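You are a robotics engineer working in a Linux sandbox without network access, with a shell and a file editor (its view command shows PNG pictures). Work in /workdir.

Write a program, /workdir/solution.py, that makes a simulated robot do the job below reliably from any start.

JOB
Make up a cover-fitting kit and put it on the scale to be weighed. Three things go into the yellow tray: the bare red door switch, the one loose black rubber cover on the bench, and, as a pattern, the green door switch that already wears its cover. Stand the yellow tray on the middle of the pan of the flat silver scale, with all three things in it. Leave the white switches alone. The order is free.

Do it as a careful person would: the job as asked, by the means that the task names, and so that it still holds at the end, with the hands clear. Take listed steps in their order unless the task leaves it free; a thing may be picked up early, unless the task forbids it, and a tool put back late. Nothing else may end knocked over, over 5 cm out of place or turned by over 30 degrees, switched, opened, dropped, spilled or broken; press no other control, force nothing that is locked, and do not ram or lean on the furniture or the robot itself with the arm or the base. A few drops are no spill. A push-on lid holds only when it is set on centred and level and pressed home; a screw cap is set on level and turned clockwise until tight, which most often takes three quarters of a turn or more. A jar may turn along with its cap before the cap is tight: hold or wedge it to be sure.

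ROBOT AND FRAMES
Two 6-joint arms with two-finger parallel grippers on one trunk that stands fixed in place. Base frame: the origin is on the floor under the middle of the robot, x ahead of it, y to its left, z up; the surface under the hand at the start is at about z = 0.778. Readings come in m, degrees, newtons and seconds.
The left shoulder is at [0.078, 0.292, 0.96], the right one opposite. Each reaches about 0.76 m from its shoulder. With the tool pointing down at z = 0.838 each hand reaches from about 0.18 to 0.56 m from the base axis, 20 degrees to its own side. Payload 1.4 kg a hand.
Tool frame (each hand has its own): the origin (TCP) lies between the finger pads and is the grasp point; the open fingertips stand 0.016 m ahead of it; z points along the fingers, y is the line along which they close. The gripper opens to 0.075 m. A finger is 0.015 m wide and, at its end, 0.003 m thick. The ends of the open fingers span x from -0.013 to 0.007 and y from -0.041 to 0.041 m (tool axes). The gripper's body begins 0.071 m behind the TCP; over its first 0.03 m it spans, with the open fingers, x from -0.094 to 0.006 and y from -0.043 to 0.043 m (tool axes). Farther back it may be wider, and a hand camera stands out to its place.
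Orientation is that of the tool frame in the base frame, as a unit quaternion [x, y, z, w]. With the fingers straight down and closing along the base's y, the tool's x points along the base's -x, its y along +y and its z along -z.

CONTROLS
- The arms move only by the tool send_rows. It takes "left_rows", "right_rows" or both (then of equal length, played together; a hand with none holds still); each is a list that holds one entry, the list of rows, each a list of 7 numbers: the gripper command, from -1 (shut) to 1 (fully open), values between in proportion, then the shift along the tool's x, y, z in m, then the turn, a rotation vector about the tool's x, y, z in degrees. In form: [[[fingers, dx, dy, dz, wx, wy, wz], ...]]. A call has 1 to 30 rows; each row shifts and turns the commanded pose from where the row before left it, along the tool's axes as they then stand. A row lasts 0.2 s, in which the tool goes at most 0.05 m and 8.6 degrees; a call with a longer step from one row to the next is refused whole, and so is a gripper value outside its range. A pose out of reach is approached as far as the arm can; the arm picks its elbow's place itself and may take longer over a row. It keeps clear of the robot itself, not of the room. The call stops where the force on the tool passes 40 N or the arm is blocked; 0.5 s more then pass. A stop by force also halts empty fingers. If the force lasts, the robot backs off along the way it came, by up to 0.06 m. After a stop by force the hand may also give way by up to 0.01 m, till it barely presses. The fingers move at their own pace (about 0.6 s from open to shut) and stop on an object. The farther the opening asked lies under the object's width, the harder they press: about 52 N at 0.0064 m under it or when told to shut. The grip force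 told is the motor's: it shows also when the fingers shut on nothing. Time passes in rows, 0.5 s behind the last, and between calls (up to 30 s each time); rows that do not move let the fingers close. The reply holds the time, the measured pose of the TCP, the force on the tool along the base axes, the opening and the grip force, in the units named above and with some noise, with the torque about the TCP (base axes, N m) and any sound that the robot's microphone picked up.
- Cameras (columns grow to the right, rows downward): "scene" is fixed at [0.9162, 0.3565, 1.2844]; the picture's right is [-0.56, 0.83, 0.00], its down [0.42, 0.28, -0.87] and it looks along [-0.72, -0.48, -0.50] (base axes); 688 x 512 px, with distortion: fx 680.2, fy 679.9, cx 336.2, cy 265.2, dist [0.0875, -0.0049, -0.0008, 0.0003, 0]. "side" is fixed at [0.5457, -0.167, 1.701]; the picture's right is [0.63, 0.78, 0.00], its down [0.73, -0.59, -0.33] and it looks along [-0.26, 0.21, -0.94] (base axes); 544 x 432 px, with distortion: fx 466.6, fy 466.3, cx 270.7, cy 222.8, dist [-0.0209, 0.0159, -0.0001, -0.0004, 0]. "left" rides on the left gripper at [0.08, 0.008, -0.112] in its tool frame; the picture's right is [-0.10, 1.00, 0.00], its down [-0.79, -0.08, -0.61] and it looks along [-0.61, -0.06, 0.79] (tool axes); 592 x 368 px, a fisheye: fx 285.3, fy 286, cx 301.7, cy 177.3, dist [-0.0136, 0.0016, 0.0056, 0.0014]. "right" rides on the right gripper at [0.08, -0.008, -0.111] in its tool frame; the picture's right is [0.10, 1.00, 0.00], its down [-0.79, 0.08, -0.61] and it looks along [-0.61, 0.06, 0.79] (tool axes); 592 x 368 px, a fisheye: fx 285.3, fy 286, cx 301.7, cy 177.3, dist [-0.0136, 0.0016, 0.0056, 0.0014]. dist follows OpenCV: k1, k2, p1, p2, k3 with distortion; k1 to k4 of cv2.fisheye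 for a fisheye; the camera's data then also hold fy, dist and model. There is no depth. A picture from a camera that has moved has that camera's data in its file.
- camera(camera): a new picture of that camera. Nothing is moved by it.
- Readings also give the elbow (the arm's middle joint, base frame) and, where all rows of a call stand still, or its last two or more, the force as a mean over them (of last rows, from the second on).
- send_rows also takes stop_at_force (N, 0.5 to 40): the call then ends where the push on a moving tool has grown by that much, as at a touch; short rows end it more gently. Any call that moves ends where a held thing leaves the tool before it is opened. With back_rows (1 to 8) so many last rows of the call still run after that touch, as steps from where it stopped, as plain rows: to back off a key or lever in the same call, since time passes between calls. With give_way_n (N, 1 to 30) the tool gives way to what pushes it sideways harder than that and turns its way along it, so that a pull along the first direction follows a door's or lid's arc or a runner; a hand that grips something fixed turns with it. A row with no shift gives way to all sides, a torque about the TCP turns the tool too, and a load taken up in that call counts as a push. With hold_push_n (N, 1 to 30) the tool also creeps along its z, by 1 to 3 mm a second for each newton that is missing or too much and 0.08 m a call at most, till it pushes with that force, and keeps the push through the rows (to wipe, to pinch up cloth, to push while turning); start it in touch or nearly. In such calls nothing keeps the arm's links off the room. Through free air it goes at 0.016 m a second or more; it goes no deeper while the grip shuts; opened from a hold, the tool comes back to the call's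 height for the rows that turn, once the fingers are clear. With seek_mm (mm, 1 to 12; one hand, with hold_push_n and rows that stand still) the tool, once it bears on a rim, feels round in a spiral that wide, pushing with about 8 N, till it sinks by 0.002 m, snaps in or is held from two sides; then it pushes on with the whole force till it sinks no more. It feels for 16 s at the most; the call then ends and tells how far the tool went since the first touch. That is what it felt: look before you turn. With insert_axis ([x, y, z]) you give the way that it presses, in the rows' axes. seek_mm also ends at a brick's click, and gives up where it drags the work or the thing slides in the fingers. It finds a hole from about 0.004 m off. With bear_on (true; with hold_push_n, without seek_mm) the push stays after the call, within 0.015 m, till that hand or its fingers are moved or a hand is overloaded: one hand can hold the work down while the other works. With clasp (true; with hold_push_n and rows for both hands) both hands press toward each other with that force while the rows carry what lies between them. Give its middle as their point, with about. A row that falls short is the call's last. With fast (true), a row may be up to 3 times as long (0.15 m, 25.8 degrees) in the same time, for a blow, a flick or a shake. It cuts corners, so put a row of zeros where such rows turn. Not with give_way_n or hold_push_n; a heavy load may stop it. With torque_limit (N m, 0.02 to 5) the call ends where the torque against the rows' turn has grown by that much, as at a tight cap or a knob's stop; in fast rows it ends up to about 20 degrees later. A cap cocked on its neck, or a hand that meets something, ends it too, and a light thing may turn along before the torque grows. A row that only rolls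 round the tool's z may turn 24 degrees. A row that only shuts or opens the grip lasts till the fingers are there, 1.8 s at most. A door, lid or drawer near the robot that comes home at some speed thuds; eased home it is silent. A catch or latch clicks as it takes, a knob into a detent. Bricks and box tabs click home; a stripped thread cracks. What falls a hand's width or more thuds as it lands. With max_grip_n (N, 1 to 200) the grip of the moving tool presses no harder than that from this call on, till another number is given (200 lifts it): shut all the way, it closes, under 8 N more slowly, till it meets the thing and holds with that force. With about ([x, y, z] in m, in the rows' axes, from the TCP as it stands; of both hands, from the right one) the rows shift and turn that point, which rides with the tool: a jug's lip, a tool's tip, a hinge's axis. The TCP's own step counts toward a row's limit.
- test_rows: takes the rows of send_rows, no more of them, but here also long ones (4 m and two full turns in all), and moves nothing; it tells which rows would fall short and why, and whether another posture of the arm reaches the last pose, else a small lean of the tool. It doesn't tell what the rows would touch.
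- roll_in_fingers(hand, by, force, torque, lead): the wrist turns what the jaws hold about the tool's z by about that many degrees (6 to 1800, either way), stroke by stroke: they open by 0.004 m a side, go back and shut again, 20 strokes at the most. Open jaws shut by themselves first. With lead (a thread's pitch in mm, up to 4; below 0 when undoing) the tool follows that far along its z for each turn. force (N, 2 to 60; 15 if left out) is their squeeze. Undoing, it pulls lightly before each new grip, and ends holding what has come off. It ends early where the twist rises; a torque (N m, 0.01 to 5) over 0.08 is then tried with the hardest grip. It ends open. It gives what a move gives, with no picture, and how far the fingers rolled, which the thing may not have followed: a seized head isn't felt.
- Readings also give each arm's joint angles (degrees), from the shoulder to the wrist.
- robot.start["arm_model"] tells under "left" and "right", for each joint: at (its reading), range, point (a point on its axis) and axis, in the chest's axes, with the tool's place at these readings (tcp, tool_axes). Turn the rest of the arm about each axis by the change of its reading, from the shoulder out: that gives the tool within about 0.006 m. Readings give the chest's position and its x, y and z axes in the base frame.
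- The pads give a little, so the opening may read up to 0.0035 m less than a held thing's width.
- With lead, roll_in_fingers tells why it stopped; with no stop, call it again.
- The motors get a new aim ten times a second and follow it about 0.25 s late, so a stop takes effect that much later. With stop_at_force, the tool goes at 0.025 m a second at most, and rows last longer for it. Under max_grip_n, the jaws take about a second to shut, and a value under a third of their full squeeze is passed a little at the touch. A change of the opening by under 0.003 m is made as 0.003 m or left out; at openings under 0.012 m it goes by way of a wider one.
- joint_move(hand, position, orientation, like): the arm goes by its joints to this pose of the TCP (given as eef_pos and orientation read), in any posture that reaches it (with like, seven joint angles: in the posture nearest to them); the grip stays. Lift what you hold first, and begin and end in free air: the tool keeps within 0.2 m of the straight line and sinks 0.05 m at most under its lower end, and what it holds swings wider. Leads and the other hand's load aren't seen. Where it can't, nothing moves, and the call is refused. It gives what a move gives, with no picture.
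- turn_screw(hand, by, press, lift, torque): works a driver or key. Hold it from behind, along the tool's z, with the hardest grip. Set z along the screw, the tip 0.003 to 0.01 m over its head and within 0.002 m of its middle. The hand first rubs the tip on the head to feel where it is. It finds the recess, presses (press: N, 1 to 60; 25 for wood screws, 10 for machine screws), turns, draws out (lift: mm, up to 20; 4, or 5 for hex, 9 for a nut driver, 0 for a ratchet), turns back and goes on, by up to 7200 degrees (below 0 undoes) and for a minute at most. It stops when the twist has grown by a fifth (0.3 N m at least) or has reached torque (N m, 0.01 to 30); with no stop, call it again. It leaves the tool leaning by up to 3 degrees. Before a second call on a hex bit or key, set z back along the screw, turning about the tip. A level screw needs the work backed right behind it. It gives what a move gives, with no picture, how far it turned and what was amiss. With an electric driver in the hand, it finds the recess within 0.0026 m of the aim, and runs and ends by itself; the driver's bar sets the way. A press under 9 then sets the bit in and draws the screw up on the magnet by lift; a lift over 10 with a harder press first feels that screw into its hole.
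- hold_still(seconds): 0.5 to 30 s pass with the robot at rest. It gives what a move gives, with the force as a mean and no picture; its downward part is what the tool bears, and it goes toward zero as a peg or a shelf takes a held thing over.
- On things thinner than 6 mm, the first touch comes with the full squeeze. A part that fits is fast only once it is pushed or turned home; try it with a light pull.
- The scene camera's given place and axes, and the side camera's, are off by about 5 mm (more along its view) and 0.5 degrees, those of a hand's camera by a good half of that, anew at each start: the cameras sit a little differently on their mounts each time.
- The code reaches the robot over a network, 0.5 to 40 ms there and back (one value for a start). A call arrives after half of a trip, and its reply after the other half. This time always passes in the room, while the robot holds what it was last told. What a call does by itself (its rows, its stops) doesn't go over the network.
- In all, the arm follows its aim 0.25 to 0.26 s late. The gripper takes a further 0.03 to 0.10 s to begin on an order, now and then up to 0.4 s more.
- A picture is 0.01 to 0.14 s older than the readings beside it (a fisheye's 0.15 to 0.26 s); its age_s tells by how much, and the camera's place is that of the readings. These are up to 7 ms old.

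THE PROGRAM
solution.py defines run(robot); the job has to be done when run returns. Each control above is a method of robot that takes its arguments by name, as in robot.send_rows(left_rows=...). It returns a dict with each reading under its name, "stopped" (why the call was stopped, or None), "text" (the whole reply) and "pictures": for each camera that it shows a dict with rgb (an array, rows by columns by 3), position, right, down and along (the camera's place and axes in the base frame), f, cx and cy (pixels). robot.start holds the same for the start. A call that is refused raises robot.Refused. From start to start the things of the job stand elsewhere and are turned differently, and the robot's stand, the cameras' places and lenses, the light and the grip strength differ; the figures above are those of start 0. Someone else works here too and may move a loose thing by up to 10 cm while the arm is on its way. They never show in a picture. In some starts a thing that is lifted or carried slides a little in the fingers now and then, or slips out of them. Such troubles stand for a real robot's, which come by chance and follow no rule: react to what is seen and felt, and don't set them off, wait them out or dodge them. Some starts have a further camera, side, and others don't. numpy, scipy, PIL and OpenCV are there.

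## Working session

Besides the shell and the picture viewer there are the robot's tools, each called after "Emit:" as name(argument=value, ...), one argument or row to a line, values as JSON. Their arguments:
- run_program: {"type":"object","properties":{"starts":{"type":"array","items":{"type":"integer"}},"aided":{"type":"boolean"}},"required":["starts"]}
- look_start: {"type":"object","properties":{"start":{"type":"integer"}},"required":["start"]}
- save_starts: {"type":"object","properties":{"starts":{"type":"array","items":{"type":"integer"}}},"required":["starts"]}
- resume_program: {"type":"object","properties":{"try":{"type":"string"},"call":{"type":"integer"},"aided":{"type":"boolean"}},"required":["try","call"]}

Start 0 reads:
time_s: 0.0
left_eef_pos: [0.2812, 0.1772, 1.0336]
left_orientation: [0.003, 1.0, -0.004, 0.001]
left_ft_force: [0.5, 0.3, -0.8]
left_wrist_torque: [0.0, -0.01, -0.01]
left_opening: 0.0751
left_grip_force: 0.1
left_joint angles: [24.6, 5.2, 0.0, 86.9, 87.6, 89.5, 24.3]
left_elbow: [0.1, 0.2819, 1.223]
right_eef_pos: [0.2546, -0.1, 1.0145]
right_orientation: [-0.001, 1.0, -0.002, 0.002]
right_ft_force: [-0.2, -0.4, -0.2]
right_wrist_torque: [0.0, 0.0, 0.03]
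right_opening: 0.0751
right_grip_force: 0.1
right_joint angles: [40.2, 9.0, 0.0, 87.0, 83.9, 90.3, 40.0]
right_elbow: [0.107, -0.261, 1.2208]
chest position: [-0.0001, -0.0001, 0.96]
chest axes: [[1.0, 0.0, 0.0], [0.0, 1.0, 0.0], [0.0, 0.0, 1.0]]
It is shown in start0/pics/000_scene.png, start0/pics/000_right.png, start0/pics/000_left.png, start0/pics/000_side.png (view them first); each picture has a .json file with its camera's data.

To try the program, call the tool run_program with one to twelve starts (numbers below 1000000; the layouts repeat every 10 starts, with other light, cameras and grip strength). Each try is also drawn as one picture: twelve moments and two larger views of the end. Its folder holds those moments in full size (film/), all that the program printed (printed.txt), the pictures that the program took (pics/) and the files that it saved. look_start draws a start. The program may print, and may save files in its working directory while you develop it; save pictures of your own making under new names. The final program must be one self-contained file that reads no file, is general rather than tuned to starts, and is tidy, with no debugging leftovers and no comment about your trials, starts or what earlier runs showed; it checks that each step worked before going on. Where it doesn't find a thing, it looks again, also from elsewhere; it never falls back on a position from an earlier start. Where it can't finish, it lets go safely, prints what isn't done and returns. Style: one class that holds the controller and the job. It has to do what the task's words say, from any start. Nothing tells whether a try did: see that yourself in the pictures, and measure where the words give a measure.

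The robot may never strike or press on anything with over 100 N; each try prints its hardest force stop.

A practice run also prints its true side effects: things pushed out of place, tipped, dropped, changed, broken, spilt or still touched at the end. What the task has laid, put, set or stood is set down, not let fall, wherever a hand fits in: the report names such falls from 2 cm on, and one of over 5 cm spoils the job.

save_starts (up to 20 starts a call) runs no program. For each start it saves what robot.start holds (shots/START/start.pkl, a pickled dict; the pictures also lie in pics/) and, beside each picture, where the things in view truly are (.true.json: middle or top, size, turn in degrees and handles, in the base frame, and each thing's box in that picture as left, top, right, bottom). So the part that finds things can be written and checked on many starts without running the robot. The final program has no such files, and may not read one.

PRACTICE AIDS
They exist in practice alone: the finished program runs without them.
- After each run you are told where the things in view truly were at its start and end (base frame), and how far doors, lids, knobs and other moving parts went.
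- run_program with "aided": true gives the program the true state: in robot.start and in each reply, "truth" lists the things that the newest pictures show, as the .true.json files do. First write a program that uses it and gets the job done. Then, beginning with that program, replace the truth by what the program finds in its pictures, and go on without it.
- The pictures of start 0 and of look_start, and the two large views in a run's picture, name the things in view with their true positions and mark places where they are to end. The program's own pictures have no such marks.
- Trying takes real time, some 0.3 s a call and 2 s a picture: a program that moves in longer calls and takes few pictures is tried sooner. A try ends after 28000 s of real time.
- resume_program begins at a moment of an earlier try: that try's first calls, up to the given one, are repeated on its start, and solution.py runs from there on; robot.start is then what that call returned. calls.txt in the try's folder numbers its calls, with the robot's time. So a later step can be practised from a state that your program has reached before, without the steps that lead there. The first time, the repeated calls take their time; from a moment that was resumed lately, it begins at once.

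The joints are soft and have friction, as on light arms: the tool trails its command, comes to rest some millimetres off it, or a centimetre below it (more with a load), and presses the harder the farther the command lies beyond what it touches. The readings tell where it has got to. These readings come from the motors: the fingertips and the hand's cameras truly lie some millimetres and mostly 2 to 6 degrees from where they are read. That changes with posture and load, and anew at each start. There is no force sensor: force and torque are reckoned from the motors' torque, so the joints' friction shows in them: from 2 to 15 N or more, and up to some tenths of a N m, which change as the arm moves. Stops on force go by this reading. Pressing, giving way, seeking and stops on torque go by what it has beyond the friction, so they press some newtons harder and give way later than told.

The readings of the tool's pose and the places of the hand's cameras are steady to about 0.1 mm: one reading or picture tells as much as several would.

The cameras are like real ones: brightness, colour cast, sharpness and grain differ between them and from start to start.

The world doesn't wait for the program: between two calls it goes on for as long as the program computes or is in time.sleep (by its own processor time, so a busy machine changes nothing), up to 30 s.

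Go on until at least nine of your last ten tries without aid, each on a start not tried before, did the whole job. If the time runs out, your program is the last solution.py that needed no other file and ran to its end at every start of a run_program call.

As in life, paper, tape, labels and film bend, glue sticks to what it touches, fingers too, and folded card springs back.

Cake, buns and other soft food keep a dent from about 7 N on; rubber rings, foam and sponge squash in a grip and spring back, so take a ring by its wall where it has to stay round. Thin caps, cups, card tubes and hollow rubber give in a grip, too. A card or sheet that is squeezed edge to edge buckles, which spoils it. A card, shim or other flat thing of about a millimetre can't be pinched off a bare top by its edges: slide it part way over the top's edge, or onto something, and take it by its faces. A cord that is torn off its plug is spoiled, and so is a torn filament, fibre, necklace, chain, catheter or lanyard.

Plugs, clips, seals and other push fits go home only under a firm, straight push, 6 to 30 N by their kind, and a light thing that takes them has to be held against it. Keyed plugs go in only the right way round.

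```bash
cd /workdir; ls -laR . | head -50; for f in start0/pics/*.json; do echo $f; cat $f; echo; done; nproc; free -g; python3 -c "import cv2, scipy, numpy; print(cv2.__version__, scipy.__version__, numpy.__version__)"; pip list 2>/dev/null
```

```text
.:
total 16
drwxr-xr-x  4 agent agent 4096 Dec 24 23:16 .
drwxr-xr-x 22 root  root  4096 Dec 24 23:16 ..
drwxr-xr-x  2 agent agent 4096 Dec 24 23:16 pics
drwxr-xr-x  3 agent agent 4096 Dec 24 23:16 start0

./pics:
total 8
drwxr-xr-x 2 agent agent 4096 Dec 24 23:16 .
drwxr-xr-x 4 agent agent 4096 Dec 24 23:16 ..

./start0:
total 12
drwxr-xr-x 3 agent agent 4096 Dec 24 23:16 .
drwxr-xr-x 4 agent agent 4096 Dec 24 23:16 ..
drwxr-xr-x 2 agent agent 4096 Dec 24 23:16 pics

./start0/pics:
total 1472
drwxr-xr-x 2 agent agent   4096 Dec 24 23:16 .
drwxr-xr-x 3 agent agent   4096 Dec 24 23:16 ..
-rw-r--r-- 1 agent agent    276 Jan  1  1970 000_left.json
-rw-r--r-- 1 agent agent 307892 Jan  1  1970 000_left.png
-rw-r--r-- 1 agent agent    273 Jan  1  1970 000_right.json
-rw-r--r-- 1 agent agent 326703 Jan  1  1970 000_right.png
-rw-r--r-- 1 agent agent    277 Jan  1  1970 000_scene.json
-rw-r--r-- 1 agent agent 483349 Jan  1  1970 000_scene.png
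-rw-r--r-- 1 agent agent    275 Jan  1  1970 000_side.json
-rw-r--r-- 1 agent agent 354104 Jan  1  1970 000_side.png
start0/pics/000_left.json
{"position": [0.2007, 0.1875, 1.1447], "right": [0.1018, 0.9947, -0.0091], "down": [0.7864, -0.0748, 0.6132], "along": [0.6093, -0.0696, -0.7899], "f": 285.3, "cx": 301.7, "cy": 177.3, "fy": 286.0, "dist": [-0.0136, 0.0016, 0.0056, 0.0014], "model": "fisheye", "age_s": 0.206}
start0/pics/000_right.json
{"position": [0.1737, -0.108, 1.1255], "right": [-0.0998, 0.995, -0.0029], "down": [0.7846, 0.0805, 0.6148], "along": [0.612, 0.0591, -0.7887], "f": 285.3, "cx": 301.7, "cy": 177.3, "fy": 286.0, "dist": [-0.0136, 0.0016, 0.0056, 0.0014], "model": "fisheye", "age_s": 0.233}
start0/pics/000_scene.json
{"position": [0.9162, 0.3565, 1.2844], "right": [-0.5603, 0.8283, 0.0], "down": [0.4151, 0.2808, -0.8654], "along": [-0.7168, -0.4848, -0.5011], "f": 680.2, "cx": 336.2, "cy": 265.2, "fy": 679.9, "dist": [0.0875, -0.0049, -0.0008, 0.0003, 0], "model": "radial", "age_s": 0.115}
start0/pics/000_side.json
{"position": [0.5457, -0.167, 1.701], "right": [0.6269, 0.7791, 0.0], "down": [0.7349, -0.5913, -0.3322], "along": [-0.2588, 0.2083, -0.9432], "f": 466.6, "cx": 270.7, "cy": 222.8, "fy": 466.3, "dist": [-0.0209, 0.0159, -0.0001, -0.0004, 0], "model": "radial", "age_s": 0.11}
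2
               total        used        free      shared  buff/cache   available
Mem:               3           0           3           0           0           3
Swap:              0           0           0
4.12.0 1.16.1 2.3.5
```

View /workdir/start0/pics/000_scene.png

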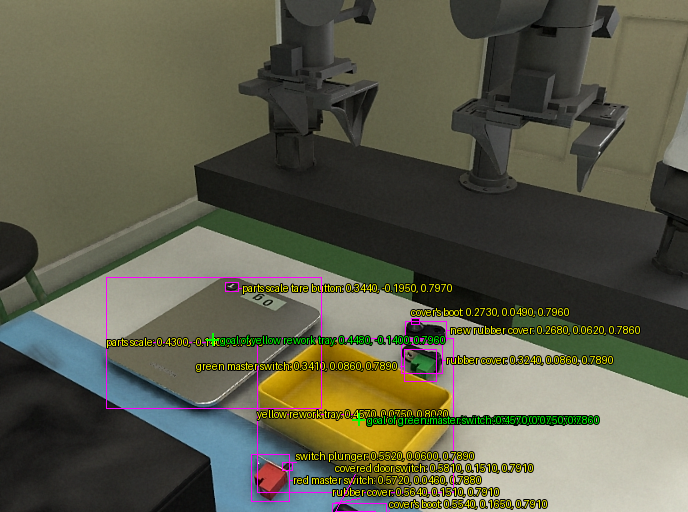

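View /workdir/start0/pics/000_side.png

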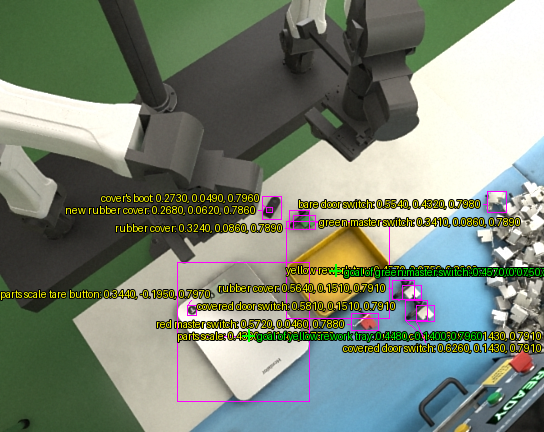

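View /workdir/start0/pics/000_left.png

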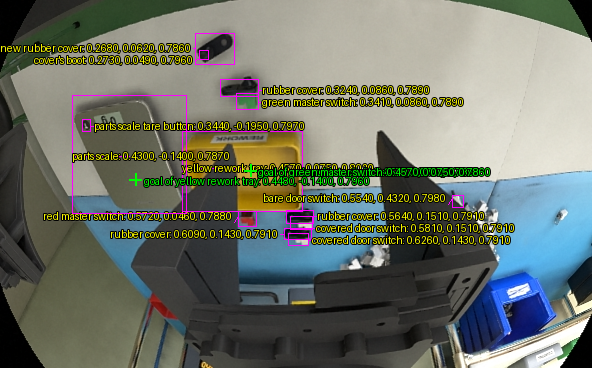

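View /workdir/start0/pics/000_right.png

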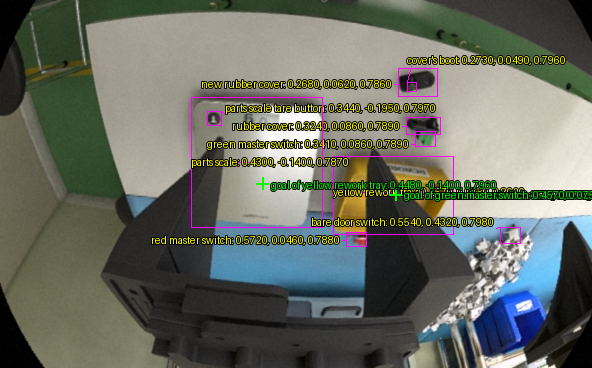

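Emit:
save_starts(
  starts=[0,1,2,3,4,5,6,7,8,9,10,11,12,13,14,15,16,17,18,19],
)

```text
shots/0: start.pkl, pics/000_scene.true.json, pics/000_right.true.json, pics/000_left.true.json, pics/000_side.true.json
shots/1: start.pkl, pics/000_scene.true.json, pics/000_right.true.json, pics/000_left.true.json, pics/000_side.true.json
shots/2: start.pkl, pics/000_scene.true.json, pics/000_right.true.json, pics/000_left.true.json, pics/000_side.true.json
shots/3: start.pkl, pics/000_scene.true.json, pics/000_right.true.json, pics/000_left.true.json, pics/000_side.true.json
shots/4: start.pkl, pics/000_scene.true.json, pics/000_right.true.json, pics/000_left.true.json, pics/000_side.true.json
shots/5: start.pkl, pics/000_scene.true.json, pics/000_right.true.json, pics/000_left.true.json, pics/000_side.true.json
shots/6: start.pkl, pics/000_scene.true.json, pics/000_right.true.json, pics/000_left.true.json, pics/000_side.true.json
shots/7: start.pkl, pics/000_scene.true.json, pics/000_right.true.json, pics/000_left.true.json, pics/000_side.true.json
shots/8: start.pkl, pics/000_scene.true.json, pics/000_right.true.json, pics/000_left.true.json, pics/000_side.true.json
shots/9: start.pkl, pics/000_scene.true.json, pics/000_right.true.json, pics/000_left.true.json, pics/000_side.true.json
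shots/10: start.pkl, pics/000_scene.true.json, pics/000_right.true.json, pics/000_left.true.json, pics/000_side.true.json
shots/11: start.pkl, pics/000_scene.true.json, pics/000_right.true.json, pics/000_left.true.json, pics/000_side.true.json
shots/12: start.pkl, pics/000_scene.true.json, pics/000_right.true.json, pics/000_left.true.json, pics/000_side.true.json
shots/13: start.pkl, pics/000_scene.true.json, pics/000_right.true.json, pics/000_left.true.json, pics/000_side.true.json
shots/14: start.pkl, pics/000_scene.true.json, pics/000_right.true.json, pics/000_left.true.json, pics/000_side.true.json
shots/15: start.pkl, pics/000_scene.true.json, pics/000_right.true.json, pics/000_left.true.json, pics/000_side.true.json
shots/16: start.pkl, pics/000_scene.true.json, pics/000_right.true.json, pics/000_left.true.json, pics/000_side.true.json
shots/17: start.pkl, pics/000_scene.true.json, pics/000_right.true.json, pics/000_left.true.json, pics/000_side.true.json
shots/18: start.pkl, pics/000_scene.true.json, pics/000_right.true.json, pics/000_left.true.json, pics/000_side.true.json
shots/19: start.pkl, pics/000_scene.true.json, pics/000_right.true.json, pics/000_left.true.json, pics/000_side.true.json
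```

```bash
cd /workdir; ls -R shots/0 shots/1; cat shots/0/pics/000_side.true.json; python3 -c "
import pickle
d=pickle.load(open('shots/0/start.pkl','rb'))
for k,v in d.items():
    if k=='pictures':
        for c,p in v.items(): print(c,{a:(b if a!='rgb' else b.shape) for a,b in p.items()})
    else: print(k,repr(v))
"
```

```text
shots/0:
pics
start.pkl

shots/0/pics:
000_left.json
000_left.png
000_left.true.json
000_right.json
000_right.png
000_right.true.json
000_scene.json
000_scene.png
000_scene.true.json
000_side.json
000_side.png
000_side.true.json

shots/1:
pics
start.pkl

shots/1/pics:
000_left.json
000_left.png
000_left.true.json
000_right.json
000_right.png
000_right.true.json
000_scene.json
000_scene.png
000_scene.true.json
000_side.json
000_side.png
000_side.true.json
{"time_s": 0.0, "things": [{"name": "red master switch", "centre": [0.572, 0.046, 0.788], "size": [0.045, 0.018, 0.028], "yaw": -90.0, "tilt": 85, "foot_top_z": [0.778, 0.798], "box": [351, 313, 378, 330]}, {"name": "yellow rework tray", "centre": [0.457, 0.075, 0.802], "size": [0.17, 0.12, 0.045], "yaw": -92.0, "tilt": 1, "foot_top_z": [0.778, 0.825], "box": [286, 221, 389, 318]}, {"name": "new rubber cover", "centre": [0.268, 0.062, 0.786], "size": [0.05, 0.022, 0.015], "yaw": 112.0, "tilt": 0, "foot_top_z": [0.778, 0.793], "box": [262, 196, 281, 219]}, {"name": "green master switch", "centre": [0.341, 0.086, 0.789], "size": [0.045, 0.018, 0.028], "yaw": -90.0, "tilt": 90, "foot_top_z": [0.78, 0.798], "box": [293, 215, 315, 229]}, {"name": "parts scale pan", "top": [0.448, -0.14, 0.796], "size": [0.146, 0.14], "yaw": -90.0}, {"name": "parts scale tare button", "centre": [0.344, -0.195, 0.797], "handles": [[0.344, -0.195, 0.799]], "moves": "slides", "axis": [0.0, 0.0, -1.0], "now": -0.0,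 "shut_open": [0.0, 0.002], "box": [187, 305, 196, 315]}, {"name": "cover's boot", "centre": [0.273, 0.049, 0.796], "handles": [[0.273, 0.049, 0.798]], "moves": "slides", "axis": [0.0, 0.0, -1.0], "now": 0.0, "shut_open": [0.0, 0.004], "box": [266, 207, 272, 212]}, {"name": "rubber cover", "centre": [0.324, 0.086, 0.789], "size": [0.05, 0.022, 0.015], "yaw": -90.0, "tilt": 90, "foot_top_z": [0.778, 0.8], "box": [289, 210, 309, 229]}, {"name": "parts scale", "centre": [0.43, -0.14, 0.787], "size": [0.17, 0.22, 0.018], "yaw": -90.0, "tilt": 0, "foot_top_z": [0.778, 0.796], "box": [177, 262, 309, 401]}, {"name": "cover's boot", "centre": [0.554, 0.165, 0.791], "handles": [[0.552, 0.165, 0.791]], "moves": "slides", "axis": [1.0, 0.0, 0.0], "now": 0.0, "shut_open": [0.0, 0.004]}, {"name": "rubber cover", "centre": [0.564, 0.151, 0.791], "size": [0.05, 0.022, 0.015], "yaw": -90.0, "tilt": 90, "foot_top_z": [0.78, 0.802], "box": [392, 280, 414, 299]}, {"name": "covered door switch", "centre": [0.581, 0.151, 0.791], "size": [0.045, 0.018, 0.028], "yaw": -90.0, "tilt": 90, "foot_top_z": [0.782, 0.8], "box": [402, 285, 421, 299]}, {"name": "switch plunger", "centre": [0.552, 0.06, 0.789], "handles": [[0.547, 0.06, 0.79]], "moves": "slides", "axis": [1.0, 0.0, -0.08], "now": 0.0, "shut_open": [0.0, 0.001]}, {"name": "rubber cover", "centre": [0.609, 0.143, 0.791], "size": [0.05, 0.022, 0.015], "yaw": -90.0, "tilt": 90, "foot_top_z": [0.78, 0.802], "box": [405, 300, 427, 320]}, {"name": "covered door switch", "centre": [0.626, 0.143, 0.791], "size": [0.045, 0.018, 0.028], "yaw": -90.0, "tilt": 90, "foot_top_z": [0.782, 0.8], "box": [416, 305, 434, 321]}, {"name": "bare door switch", "centre": [0.554, 0.432, 0.798], "size": [0.045, 0.018, 0.028], "yaw": -52.0, "tilt": 140, "foot_top_z":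 [0.777, 0.819], "box": [487, 191, 506, 212]}]}stopped None
text 'time_s: 0.0\nleft_eef_pos: [0.2812, 0.1772, 1.0336]\nleft_orientation: [0.003, 1.0, -0.004, 0.001]\nleft_ft_force: [0.5, 0.3, -0.8]\nleft_wrist_torque: [0.0, -0.01, -0.01]\nleft_opening: 0.0751\nleft_grip_force: 0.1\nleft_joint angles: [24.6, 5.2, 0.0, 86.9, 87.6, 89.5, 24.3]\nleft_elbow: [0.1, 0.2819, 1.223]\nright_eef_pos: [0.2546, -0.1, 1.0145]\nright_orientation: [-0.001, 1.0, -0.002, 0.002]\nright_ft_force: [-0.2, -0.4, -0.2]\nright_wrist_torque: [0.0, 0.0, 0.03]\nright_opening: 0.0751\nright_grip_force: 0.1\nright_joint angles: [40.2, 9.0, 0.0, 87.0, 83.9, 90.3, 40.0]\nright_elbow: [0.107, -0.261, 1.2208]\nchest position: [-0.0001, -0.0001, 0.96]\nchest axes: [[1.0, 0.0, 0.0], [0.0, 1.0, 0.0], [0.0, 0.0, 1.0]]'
time_s 0.0
left_eef_pos [0.2812, 0.1772, 1.0336]
left_orientation [0.003, 1.0, -0.004, 0.001]
left_ft_force [0.5, 0.3, -0.8]
left_wrist_torque [0.0, -0.01, -0.01]
left_opening 0.0751
left_grip_force 0.1
left_joint angles [24.6, 5.2, 0.0, 86.9, 87.6, 89.5, 24.3]
left_elbow [0.1, 0.2819, 1.223]
right_eef_pos [0.2546, -0.1, 1.0145]
right_orientation [-0.001, 1.0, -0.002, 0.002]
right_ft_force [-0.2, -0.4, -0.2]
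right_wrist_torque [0.0, 0.0, 0.03]
right_opening 0.0751
right_grip_force 0.1
right_joint angles [40.2, 9.0, 0.0, 87.0, 83.9, 90.3, 40.0]
right_elbow [0.107, -0.261, 1.2208]
chest position [-0.0001, -0.0001, 0.96]
chest axes [[1.0, 0.0, 0.0], [0.0, 1.0, 0.0], [0.0, 0.0, 1.0]]
scene {'position': array([0.9162, 0.3565, 1.2844]), 'right': array([-0.5603,  0.8283,  0.    ]), 'down': array([ 0.4151,  0.2808, -0.8654]), 'along': array([-0.7168, -0.4848, -0.5011]), 'f': 680.2, 'cx': 336.2, 'cy': 265.2, 'fy': 679.9, 'dist': array([ 0.0875, -0.0049, -0.0008,  0.0003,  0.    ]), 'model': 'radial', 'age_s': 0.115, 'rgb': (512, 688, 3)}
right {'position': array([ 0.1737, -0.108 ,  1.1255]), 'right': array([-0.0998,  0.995 , -0.0029]), 'down': array([0.7846, 0.0805, 0.6148]), 'along': array([ 0.612 ,  0.0591, -0.7887]), 'f': 285.3, 'cx': 301.7, 'cy': 177.3, 'fy': 286.0, 'dist': array([-0.0136,  0.0016,  0.0056,  0.0014]), 'model': 'fisheye', 'age_s': 0.233, 'rgb': (368, 592, 3)}
left {'position': array([0.2007, 0.1875, 1.1447]), 'right': array([ 0.1018,  0.9947, -0.0091]), 'down': array([ 0.7864, -0.0748,  0.6132]), 'along': array([ 0.6093, -0.0696, -0.7899]), 'f': 285.3, 'cx': 301.7, 'cy': 177.3, 'fy': 286.0, 'dist': array([-0.0136,  0.0016,  0.0056,  0.0014]), 'model': 'fisheye', 'age_s': 0.206, 'rgb': (368, 592, 3)}
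side {'position': array([ 0.5457, -0.167 ,  1.701 ]), 'right': array([0.6269, 0.7791, 0.    ]), 'down': array([ 0.7349, -0.5913, -0.3322]), 'along': array([-0.2588,  0.2083, -0.9432]), 'f': 466.6, 'cx': 270.7, 'cy': 222.8, 'fy': 466.3, 'dist': array([-0.0209,  0.0159, -0.0001, -0.0004,  0.    ]), 'model': 'radial', 'age_s': 0.11, 'rgb': (432, 544, 3)}
arm_model {'left': {'at': [24.62, 5.25, 0.0, 86.86, 87.63, 89.54, 24.35], 'range': [[-148.0, 173.0], [-88.0, 118.0], [0.0, 0.0], [2.0, 175.0], [-88.0, 88.0], [2.0, 178.0], [-118.0, 118.0]], 'point': [[0.06, 0.3, -0.0409], [0.0782, 0.2916, 0.0], [0.0782, 0.2916, 0.0], [0.1001, 0.2816, 0.2629], [0.3247, 0.1787, 0.3138], [0.361, 0.1621, 0.24], [0.3251, 0.1782, 0.2045]], 'axis': [[0.0, 0.0, -1.0], [0.4165, 0.9091, 0.0], [0.0, 0.0, 0.0], [0.4165, 0.9091, 0.0], [0.4165, 0.9091, 0.0], [0.9091, -0.4165, 0.0046], [-0.0008, 0.0092, 1.0]], 'slides': [False, False, False, False, False, False, False], 'tcp': [0.2812, 0.1772, 0.0735], 'tool_axes': [[-1.0, 0.0047, -0.0009], [0.0047, 0.9999, -0.0091], [0.0008, -0.0092, -1.0]]}, 'right': {'at': [40.16, 8.97, 0.0, 86.99, 83.95, 90.28, 40.03], 'range': [[-148.0, 173.0], [-88.0, 118.0], [0.0, 0.0], [2.0, 175.0], [-88.0, 88.0], [2.0, 178.0], [-118.0, 118.0]], 'point': [[0.06, -0.3, -0.0409], [0.0753, -0.2871, 0.0], [0.0753, -0.2871, 0.0], [0.1067, -0.2605, 0.2608], [0.2977, -0.0994, 0.295], [0.328, -0.0738, 0.221], [0.298, -0.0994, 0.1857]], 'axis': [[0.0, 0.0, 1.0], [-0.6449, 0.7643, 0.0], [0.0, 0.0, 0.0], [-0.6449, 0.7643, 0.0], [-0.6449, 0.7643, 0.0], [-0.7643, -0.6449, -0.0015], [0.0043, -0.0028, -1.0]], 'slides': [False, False, False, False, False, False, False], 'tcp': [0.2546, -0.0999, 0.0545], 'tool_axes': [[-1.0, -0.0022, -0.0043], [-0.0022, 1.0, -0.0028], [0.0043, -0.0028, -1.0]]}}
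```

```bash
cd /workdir; cat > common.py <<'E'
import pickle, json, glob, numpy as np, cv2
def load(s):
    return pickle.load(open(f'/workdir/shots/{s}/start.pkl','rb'))
def truth(s):
    out={}
    for f in sorted(glob.glob(f'/workdir/shots/{s}/pics/*.true.json')):
        for t in json.load(open(f))['things']:
            p=t.get('centre',t.get('top'))
            out.setdefault((t['name'],tuple(p)),t)
    return list(out.values())
E
python3 -c "
from common import *
for s in range(20):
    d=load(s)
    print('==',s,list(d['pictures']),d['left_eef_pos'],d['right_eef_pos'],d['chest position'], d['pictures']['scene']['position'],d['pictures']['scene']['rgb'].shape,d['pictures']['left']['rgb'].shape, d['pictures']['left']['model'], d['pictures']['left']['f'])
    if s<11:
      for t in sorted(truth(s),key=lambda t:t['name']):
        if t['name'] in ('switch plunger','cover\'s boot','rubber cover'): continue
        print('   ',t['name'],t.get('centre',t.get('top')),t.get('size'),t.get('yaw'),t.get('tilt'),t.get('foot_top_z'))
"
```

```text
== 0 ['scene', 'right', 'left', 'side'] [0.2812, 0.1772, 1.0336] [0.2546, -0.1, 1.0145] [-0.0001, -0.0001, 0.96] [0.9162 0.3565 1.2844] (512, 688, 3) (368, 592, 3) fisheye 285.3
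    bare door switch [0.554, 0.432, 0.798] [0.045, 0.018, 0.028] -52.0 140 [0.777, 0.819]
    covered door switch [0.581, 0.151, 0.791] [0.045, 0.018, 0.028] -90.0 90 [0.782, 0.8]
    covered door switch [0.626, 0.143, 0.791] [0.045, 0.018, 0.028] -90.0 90 [0.782, 0.8]
    green master switch [0.341, 0.086, 0.789] [0.045, 0.018, 0.028] -90.0 90 [0.78, 0.798]
    new rubber cover [0.268, 0.062, 0.786] [0.05, 0.022, 0.015] 112.0 0 [0.778, 0.793]
    parts scale [0.43, -0.14, 0.787] [0.17, 0.22, 0.018] -90.0 0 [0.778, 0.796]
    parts scale pan [0.448, -0.14, 0.796] [0.146, 0.14] -90.0 None None
    parts scale tare button [0.344, -0.195, 0.797] None None None None
    red master switch [0.572, 0.046, 0.788] [0.045, 0.018, 0.028] -90.0 85 [0.778, 0.798]
    yellow rework tray [0.457, 0.075, 0.802] [0.17, 0.12, 0.045] -92.0 1 [0.778, 0.825]
== 1 ['scene', 'right', 'left', 'side'] [0.3016, 0.1399, 1.0149] [0.2602, -0.0843, 1.0145] [0.0, 0.0, 0.9602] [ 0.5478 -0.7776  1.1477] (512, 688, 3) (368, 592, 3) fisheye 285.3
    bare door switch [0.555, 0.381, 0.798] [0.045, 0.018, 0.028] -52.0 140 [0.777, 0.819]
    covered door switch [0.581, 0.101, 0.791] [0.045, 0.018, 0.028] -90.0 90 [0.782, 0.8]
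    covered door switch [0.626, 0.093, 0.791] [0.045, 0.018, 0.028] -90.0 90 [0.782, 0.8]
    green master switch [0.341, 0.036, 0.789] [0.045, 0.018, 0.028] -90.0 90 [0.78, 0.798]
    new rubber cover [0.302, -0.049, 0.786] [0.05, 0.022, 0.015] -4.0 0 [0.778, 0.793]
    parts scale [0.43, -0.19, 0.787] [0.17, 0.22, 0.018] -90.0 0 [0.778, 0.796]
    parts scale pan [0.448, -0.19, 0.796] [0.146, 0.14] -90.0 None None
    parts scale tare button [0.344, -0.245, 0.797] None None None None
    red master switch [0.572, -0.004, 0.788] [0.045, 0.018, 0.028] -90.0 85 [0.778, 0.798]
    yellow rework tray [0.469, 0.097, 0.802] [0.17, 0.12, 0.045] 89.0 1 [0.778, 0.825]
== 2 ['scene', 'right', 'left', 'side'] [0.2532, 0.1051, 1.0144] [0.2597, -0.0827, 1.0146] [-0.0001, -0.0002, 0.96] [ 0.8363 -0.5781  1.2537] (512, 688, 3) (368, 592, 3) fisheye 285.3
    covered door switch [0.631, 0.151, 0.791] [0.045, 0.018, 0.028] -90.0 90 [0.782, 0.8]
    green master switch [0.391, 0.086, 0.789] [0.045, 0.018, 0.028] -90.0 90 [0.78, 0.798]
    new rubber cover [0.336, 0.07, 0.786] [0.05, 0.022, 0.015] -104.0 0 [0.778, 0.793]
    parts scale [0.48, -0.14, 0.787] [0.17, 0.22, 0.018] -90.0 0 [0.778, 0.796]
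    parts scale pan [0.498, -0.14, 0.796] [0.146, 0.14] -90.0 None None
    parts scale tare button [0.394, -0.195, 0.797] None None None None
    red master switch [0.622, 0.046, 0.788] [0.045, 0.018, 0.028] -90.0 85 [0.778, 0.798]
    yellow rework tray [0.49, 0.06, 0.8] [0.17, 0.12, 0.045] -90.0 0 [0.778, 0.823]
== 3 ['scene', 'right', 'left', 'side'] [0.3061, 0.1343, 1.0143] [0.2596, -0.081, 1.0142] [-0.0001, -0.0001, 0.9601] [ 0.4294 -0.7299  1.2856] (512, 688, 3) (368, 592, 3) fisheye 285.3
    covered door switch [0.581, 0.151, 0.791] [0.045, 0.018, 0.028] -90.0 90 [0.782, 0.8]
    covered door switch [0.626, 0.143, 0.791] [0.045, 0.018, 0.028] -90.0 90 [0.782, 0.8]
    green master switch [0.341, 0.086, 0.789] [0.045, 0.018, 0.028] -90.0 90 [0.78, 0.798]
    new rubber cover [0.261, 0.019, 0.786] [0.05, 0.022, 0.015] 100.0 0 [0.778, 0.793]
    parts scale [0.43, -0.14, 0.787] [0.17, 0.22, 0.018] -90.0 0 [0.778, 0.796]
    parts scale pan [0.448, -0.14, 0.796] [0.146, 0.14] -90.0 None None
    parts scale tare button [0.344, -0.195, 0.797] None None None None
    red master switch [0.572, 0.046, 0.788] [0.045, 0.018, 0.028] -90.0 85 [0.778, 0.798]
    yellow rework tray [0.46, 0.078, 0.802] [0.17, 0.12, 0.045] 93.0 1 [0.778, 0.825]
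== 4 ['scene', 'right', 'left', 'side'] [0.2462, 0.1202, 1.0332] [0.2657, -0.0641, 1.0141] [0.0001, 0.0, 0.96] [ 0.5676 -0.714   1.1866] (512, 688, 3) (368, 592, 3) fisheye 285.3
    covered door switch [0.581, 0.151, 0.791] [0.045, 0.018, 0.028] -90.0 90 [0.782, 0.8]
    covered door switch [0.626, 0.143, 0.791] [0.045, 0.018, 0.028] -90.0 90 [0.782, 0.8]
    green master switch [0.341, 0.086, 0.789] [0.045, 0.018, 0.028] -90.0 90 [0.78, 0.798]
    new rubber cover [0.321, 0.001, 0.786] [0.05, 0.022, 0.015] 39.0 0 [0.778, 0.793]
    parts scale [0.43, -0.14, 0.787] [0.17, 0.22, 0.018] -90.0 0 [0.778, 0.796]
    parts scale pan [0.448, -0.14, 0.796] [0.146, 0.14] -90.0 None None
    parts scale tare button [0.344, -0.195, 0.797] None None None None
    red master switch [0.572, 0.046, 0.788] [0.045, 0.018, 0.028] -90.0 85 [0.778, 0.798]
    yellow rework tray [0.434, 0.106, 0.8] [0.17, 0.12, 0.045] 90.0 0 [0.778, 0.823]
== 5 ['scene', 'right', 'left', 'side'] [0.3182, 0.2342, 1.0143] [0.2658, -0.0657, 1.0139] [0.0, 0.0001, 0.9598] [ 0.4272 -0.7029  1.1823] (512, 688, 3) (368, 592, 3) fisheye 285.3
    covered door switch [0.581, 0.201, 0.791] [0.045, 0.018, 0.028] -90.0 90 [0.782, 0.8]
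    covered door switch [0.626, 0.193, 0.791] [0.045, 0.018, 0.028] -90.0 90 [0.782, 0.8]
    green master switch [0.341, 0.136, 0.789] [0.045, 0.018, 0.028] -90.0 90 [0.78, 0.798]
    new rubber cover [0.301, 0.022, 0.786] [0.05, 0.022, 0.015] 175.0 0 [0.778, 0.793]
    parts scale [0.43, -0.09, 0.787] [0.17, 0.22, 0.018] -90.0 0 [0.778, 0.796]
    parts scale pan [0.448, -0.09, 0.796] [0.146, 0.14] -90.0 None None
    parts scale tare button [0.344, -0.145, 0.797] None None None None
    red master switch [0.572, 0.096, 0.788] [0.045, 0.018, 0.028] -90.0 85 [0.778, 0.798]
    yellow rework tray [0.44, 0.11, 0.8] [0.17, 0.12, 0.045] -90.0 0 [0.778, 0.823]
== 6 ['scene', 'right', 'left', 'side'] [0.3011, 0.1422, 1.0148] [0.256, -0.0926, 1.0146] [0.0001, -0.0003, 0.96] [ 0.4314 -0.7196  1.2775] (512, 688, 3) (368, 592, 3) fisheye 285.3
    covered door switch [0.581, 0.151, 0.791] [0.045, 0.018, 0.028] -90.0 90 [0.782, 0.8]
    green master switch [0.341, 0.086, 0.789] [0.045, 0.018, 0.028] -90.0 90 [0.78, 0.798]
    new rubber cover [0.295, 0.159, 0.786] [0.05, 0.022, 0.015] 106.0 0 [0.778, 0.793]
    parts scale [0.43, -0.14, 0.787] [0.17, 0.22, 0.018] -90.0 0 [0.778, 0.796]
    parts scale pan [0.448, -0.14, 0.796] [0.146, 0.14] -90.0 None None
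    parts scale tare button [0.344, -0.195, 0.797] None None None None
    red master switch [0.572, 0.046, 0.788] [0.045, 0.018, 0.028] -90.0 85 [0.778, 0.798]
    yellow rework tray [0.454, 0.084, 0.802] [0.17, 0.12, 0.045] -71.0 1 [0.778, 0.825]
== 7 ['scene', 'right', 'left', 'side'] [0.2964, 0.1523, 1.0157] [0.2575, -0.0908, 1.0141] [-0.0001, -0.0002, 0.96] [0.4027 0.7547 1.0966] (512, 688, 3) (368, 592, 3) fisheye 285.3
    covered door switch [0.581, 0.151, 0.791] [0.045, 0.018, 0.028] -90.0 90 [0.782, 0.8]
    green master switch [0.341, 0.086, 0.789] [0.045, 0.018, 0.028] -90.0 90 [0.78, 0.798]
    new rubber cover [0.236, -0.075, 0.786] [0.05, 0.022, 0.015] -124.0 0 [0.778, 0.793]
    parts scale [0.43, -0.14, 0.787] [0.17, 0.22, 0.018] -90.0 0 [0.778, 0.796]
    parts scale pan [0.448, -0.14, 0.796] [0.146, 0.14] -90.0 None None
    parts scale tare button [0.344, -0.195, 0.797] None None None None
    red master switch [0.572, 0.046, 0.788] [0.045, 0.018, 0.028] -90.0 85 [0.778, 0.798]
    yellow rework tray [0.455, 0.074, 0.802] [0.17, 0.12, 0.045] -104.0 1 [0.778, 0.825]
== 8 ['scene', 'right', 'left', 'side'] [0.3066, 0.1355, 1.0166] [0.2538, -0.1006, 1.0137] [-0.0001, -0.0001, 0.9599] [ 0.664  -0.6623  1.259 ] (512, 688, 3) (368, 592, 3) fisheye 285.3
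    bare door switch [0.599, 0.358, 0.788] [0.045, 0.018, 0.028] -33.0 75 [0.772, 0.805]
    bare door switch [0.555, 0.431, 0.798] [0.045, 0.018, 0.028] -52.0 140 [0.777, 0.819]
    covered door switch [0.581, 0.151, 0.791] [0.045, 0.018, 0.028] -90.0 90 [0.782, 0.8]
    covered door switch [0.626, 0.143, 0.791] [0.045, 0.018, 0.028] -90.0 90 [0.782, 0.8]
    green master switch [0.341, 0.086, 0.789] [0.045, 0.018, 0.028] -90.0 90 [0.78, 0.798]
    new rubber cover [0.281, 0.106, 0.786] [0.05, 0.022, 0.015] 62.0 0 [0.778, 0.793]
    parts scale [0.43, -0.14, 0.787] [0.17, 0.22, 0.018] -90.0 0 [0.778, 0.796]
    parts scale pan [0.448, -0.14, 0.796] [0.146, 0.14] -90.0 None None
    parts scale tare button [0.344, -0.195, 0.797] None None None None
    red master switch [0.572, 0.046, 0.788] [0.045, 0.018, 0.028] -90.0 85 [0.778, 0.798]
    yellow rework tray [0.44, 0.06, 0.8] [0.17, 0.12, 0.045] -90.0 0 [0.778, 0.823]
== 9 ['scene', 'right', 'left', 'side'] [0.3017, 0.1403, 1.0149] [0.3024, -0.1425, 1.0143] [0.0, 0.0, 0.9599] [0.2118 0.7341 1.1609] (512, 688, 3) (368, 592, 3) fisheye 285.3
    covered door switch [0.631, 0.151, 0.791] [0.045, 0.018, 0.028] -90.0 90 [0.782, 0.8]
    green master switch [0.391, 0.086, 0.789] [0.045, 0.018, 0.028] -90.0 90 [0.78, 0.798]
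    new rubber cover [0.292, -0.059, 0.786] [0.05, 0.022, 0.015] -94.0 0 [0.778, 0.793]
    parts scale [0.48, -0.14, 0.787] [0.17, 0.22, 0.018] -90.0 0 [0.778, 0.796]
    parts scale pan [0.498, -0.14, 0.796] [0.146, 0.14] -90.0 None None
    parts scale tare button [0.394, -0.195, 0.797] None None None None
    red master switch [0.622, 0.046, 0.788] [0.045, 0.018, 0.028] -90.0 85 [0.778, 0.798]
    yellow rework tray [0.48, 0.076, 0.8] [0.17, 0.12, 0.045] 92.0 0 [0.778, 0.823]
== 10 ['scene', 'right', 'left', 'side'] [0.2802, 0.182, 1.014] [0.2583, -0.0892, 1.0144] [0.0, 0.0, 0.9601] [-0.0116 -1.0399  1.3488] (512, 688, 3) (368, 592, 3) fisheye 285.3
    bare door switch [0.554, 0.432, 0.798] [0.045, 0.018, 0.028] -52.0 140 [0.777, 0.819]
    bare door switch [0.599, 0.358, 0.788] [0.045, 0.018, 0.028] -33.0 75 [0.772, 0.805]
    covered door switch [0.581, 0.151, 0.791] [0.045, 0.018, 0.028] -90.0 90 [0.782, 0.8]
    covered door switch [0.626, 0.143, 0.791] [0.045, 0.018, 0.028] -90.0 90 [0.782, 0.8]
    green master switch [0.341, 0.086, 0.789] [0.045, 0.018, 0.028] -90.0 90 [0.78, 0.798]
    new rubber cover [0.268, 0.062, 0.786] [0.05, 0.022, 0.015] 112.0 0 [0.778, 0.793]
    parts scale [0.43, -0.14, 0.787] [0.17, 0.22, 0.018] -90.0 0 [0.778, 0.796]
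    parts scale pan [0.448, -0.14, 0.796] [0.146, 0.14] -90.0 None None
    parts scale tare button [0.344, -0.195, 0.797] None None None None
    red master switch [0.572, 0.046, 0.788] [0.045, 0.018, 0.028] -90.0 85 [0.778, 0.798]
    yellow rework tray [0.457, 0.075, 0.802] [0.17, 0.12, 0.045] -92.0 1 [0.778, 0.825]
== 11 ['scene', 'right', 'left', 'side'] [0.252, 0.107, 1.0142] [0.2527, -0.1009, 1.0145] [0.0, 0.0001, 0.9599] [ 0.834  -0.6173  1.1405] (512, 688, 3) (368, 592, 3) fisheye 285.3
== 12 ['scene', 'right', 'left', 'side'] [0.2979, 0.1527, 1.0143] [0.2589, -0.0834, 1.0149] [0.0, 0.0001, 0.9602] [0.2487 0.7173 1.146 ] (512, 688, 3) (368, 592, 3) fisheye 285.3
== 13 ['scene', 'right', 'left', 'side'] [0.3065, 0.1337, 1.0143] [0.2519, -0.1036, 1.0145] [0.0001, -0.0001, 0.9599] [ 0.8758 -0.5264  1.1428] (512, 688, 3) (368, 592, 3) fisheye 285.3
== 14 ['scene', 'right', 'left', 'side'] [0.3011, 0.1398, 1.0149] [0.2575, -0.0904, 1.0147] [0.0001, 0.0002, 0.9599] [ 0.916  -0.4136  1.2715] (512, 688, 3) (368, 592, 3) fisheye 285.3
== 15 ['scene', 'right', 'left', 'side'] [0.2835, 0.1769, 1.014] [0.2668, -0.062, 1.014] [-0.0002, -0.0, 0.9598] [ 0.6454 -0.6378  1.2088] (512, 688, 3) (368, 592, 3) fisheye 285.3
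== 16 ['scene', 'right', 'left', 'side'] [0.2834, 0.1783, 1.0143] [0.2597, -0.0763, 1.0144] [-0.0001, 0.0, 0.9599] [ 0.5761 -1.0951  1.1623] (512, 688, 3) (368, 592, 3) fisheye 285.3
== 17 ['scene', 'right', 'left', 'side'] [0.3002, 0.146, 1.0158] [0.305, -0.1346, 1.0142] [-0.0, 0.0, 0.9599] [-0.0782 -1.0782  1.2148] (512, 688, 3) (368, 592, 3) fisheye 285.3
== 18 ['scene', 'right', 'left', 'side'] [0.2924, 0.1636, 1.0143] [0.254, -0.0972, 1.0139] [0.0001, 0.0, 0.9601] [-0.1157 -1.0182  1.2864] (512, 688, 3) (368, 592, 3) fisheye 285.3
== 19 ['scene', 'right', 'left', 'side'] [0.2962, 0.1537, 1.0149] [0.3039, -0.1398, 1.0143] [0.0, -0.0, 0.9602] [0.1831 0.7178 1.2002] (512, 688, 3) (368, 592, 3) fisheye 285.3
```

```bash
cd /workdir; mkdir -p v; python3 -c "
from common import *
for cam in ['scene','side','left','right']:
  for b in range(2):
    ims=[]
    for s in range(b*10,b*10+10):
        d=load(s)
        if cam in d['pictures']:
            im=cv2.resize(d['pictures'][cam]['rgb'][:,:,::-1],(500,372) if cam in('scene','side') else (500,312),interpolation=cv2.INTER_AREA)
        else: im=np.zeros((372,500,3),np.uint8)
        im=im.copy();cv2.putText(im,str(s),(5,25),0,1,(0,0,255),2)
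        ims.append(im)
    ims+= [np.zeros_like(ims[0])]*2
    cv2.imwrite(f'v/{cam}{b}.png',np.vstack([np.hstack(ims[i*4:i*4+4]) for i in range(3)]))
"
```

```text
(no output)
```

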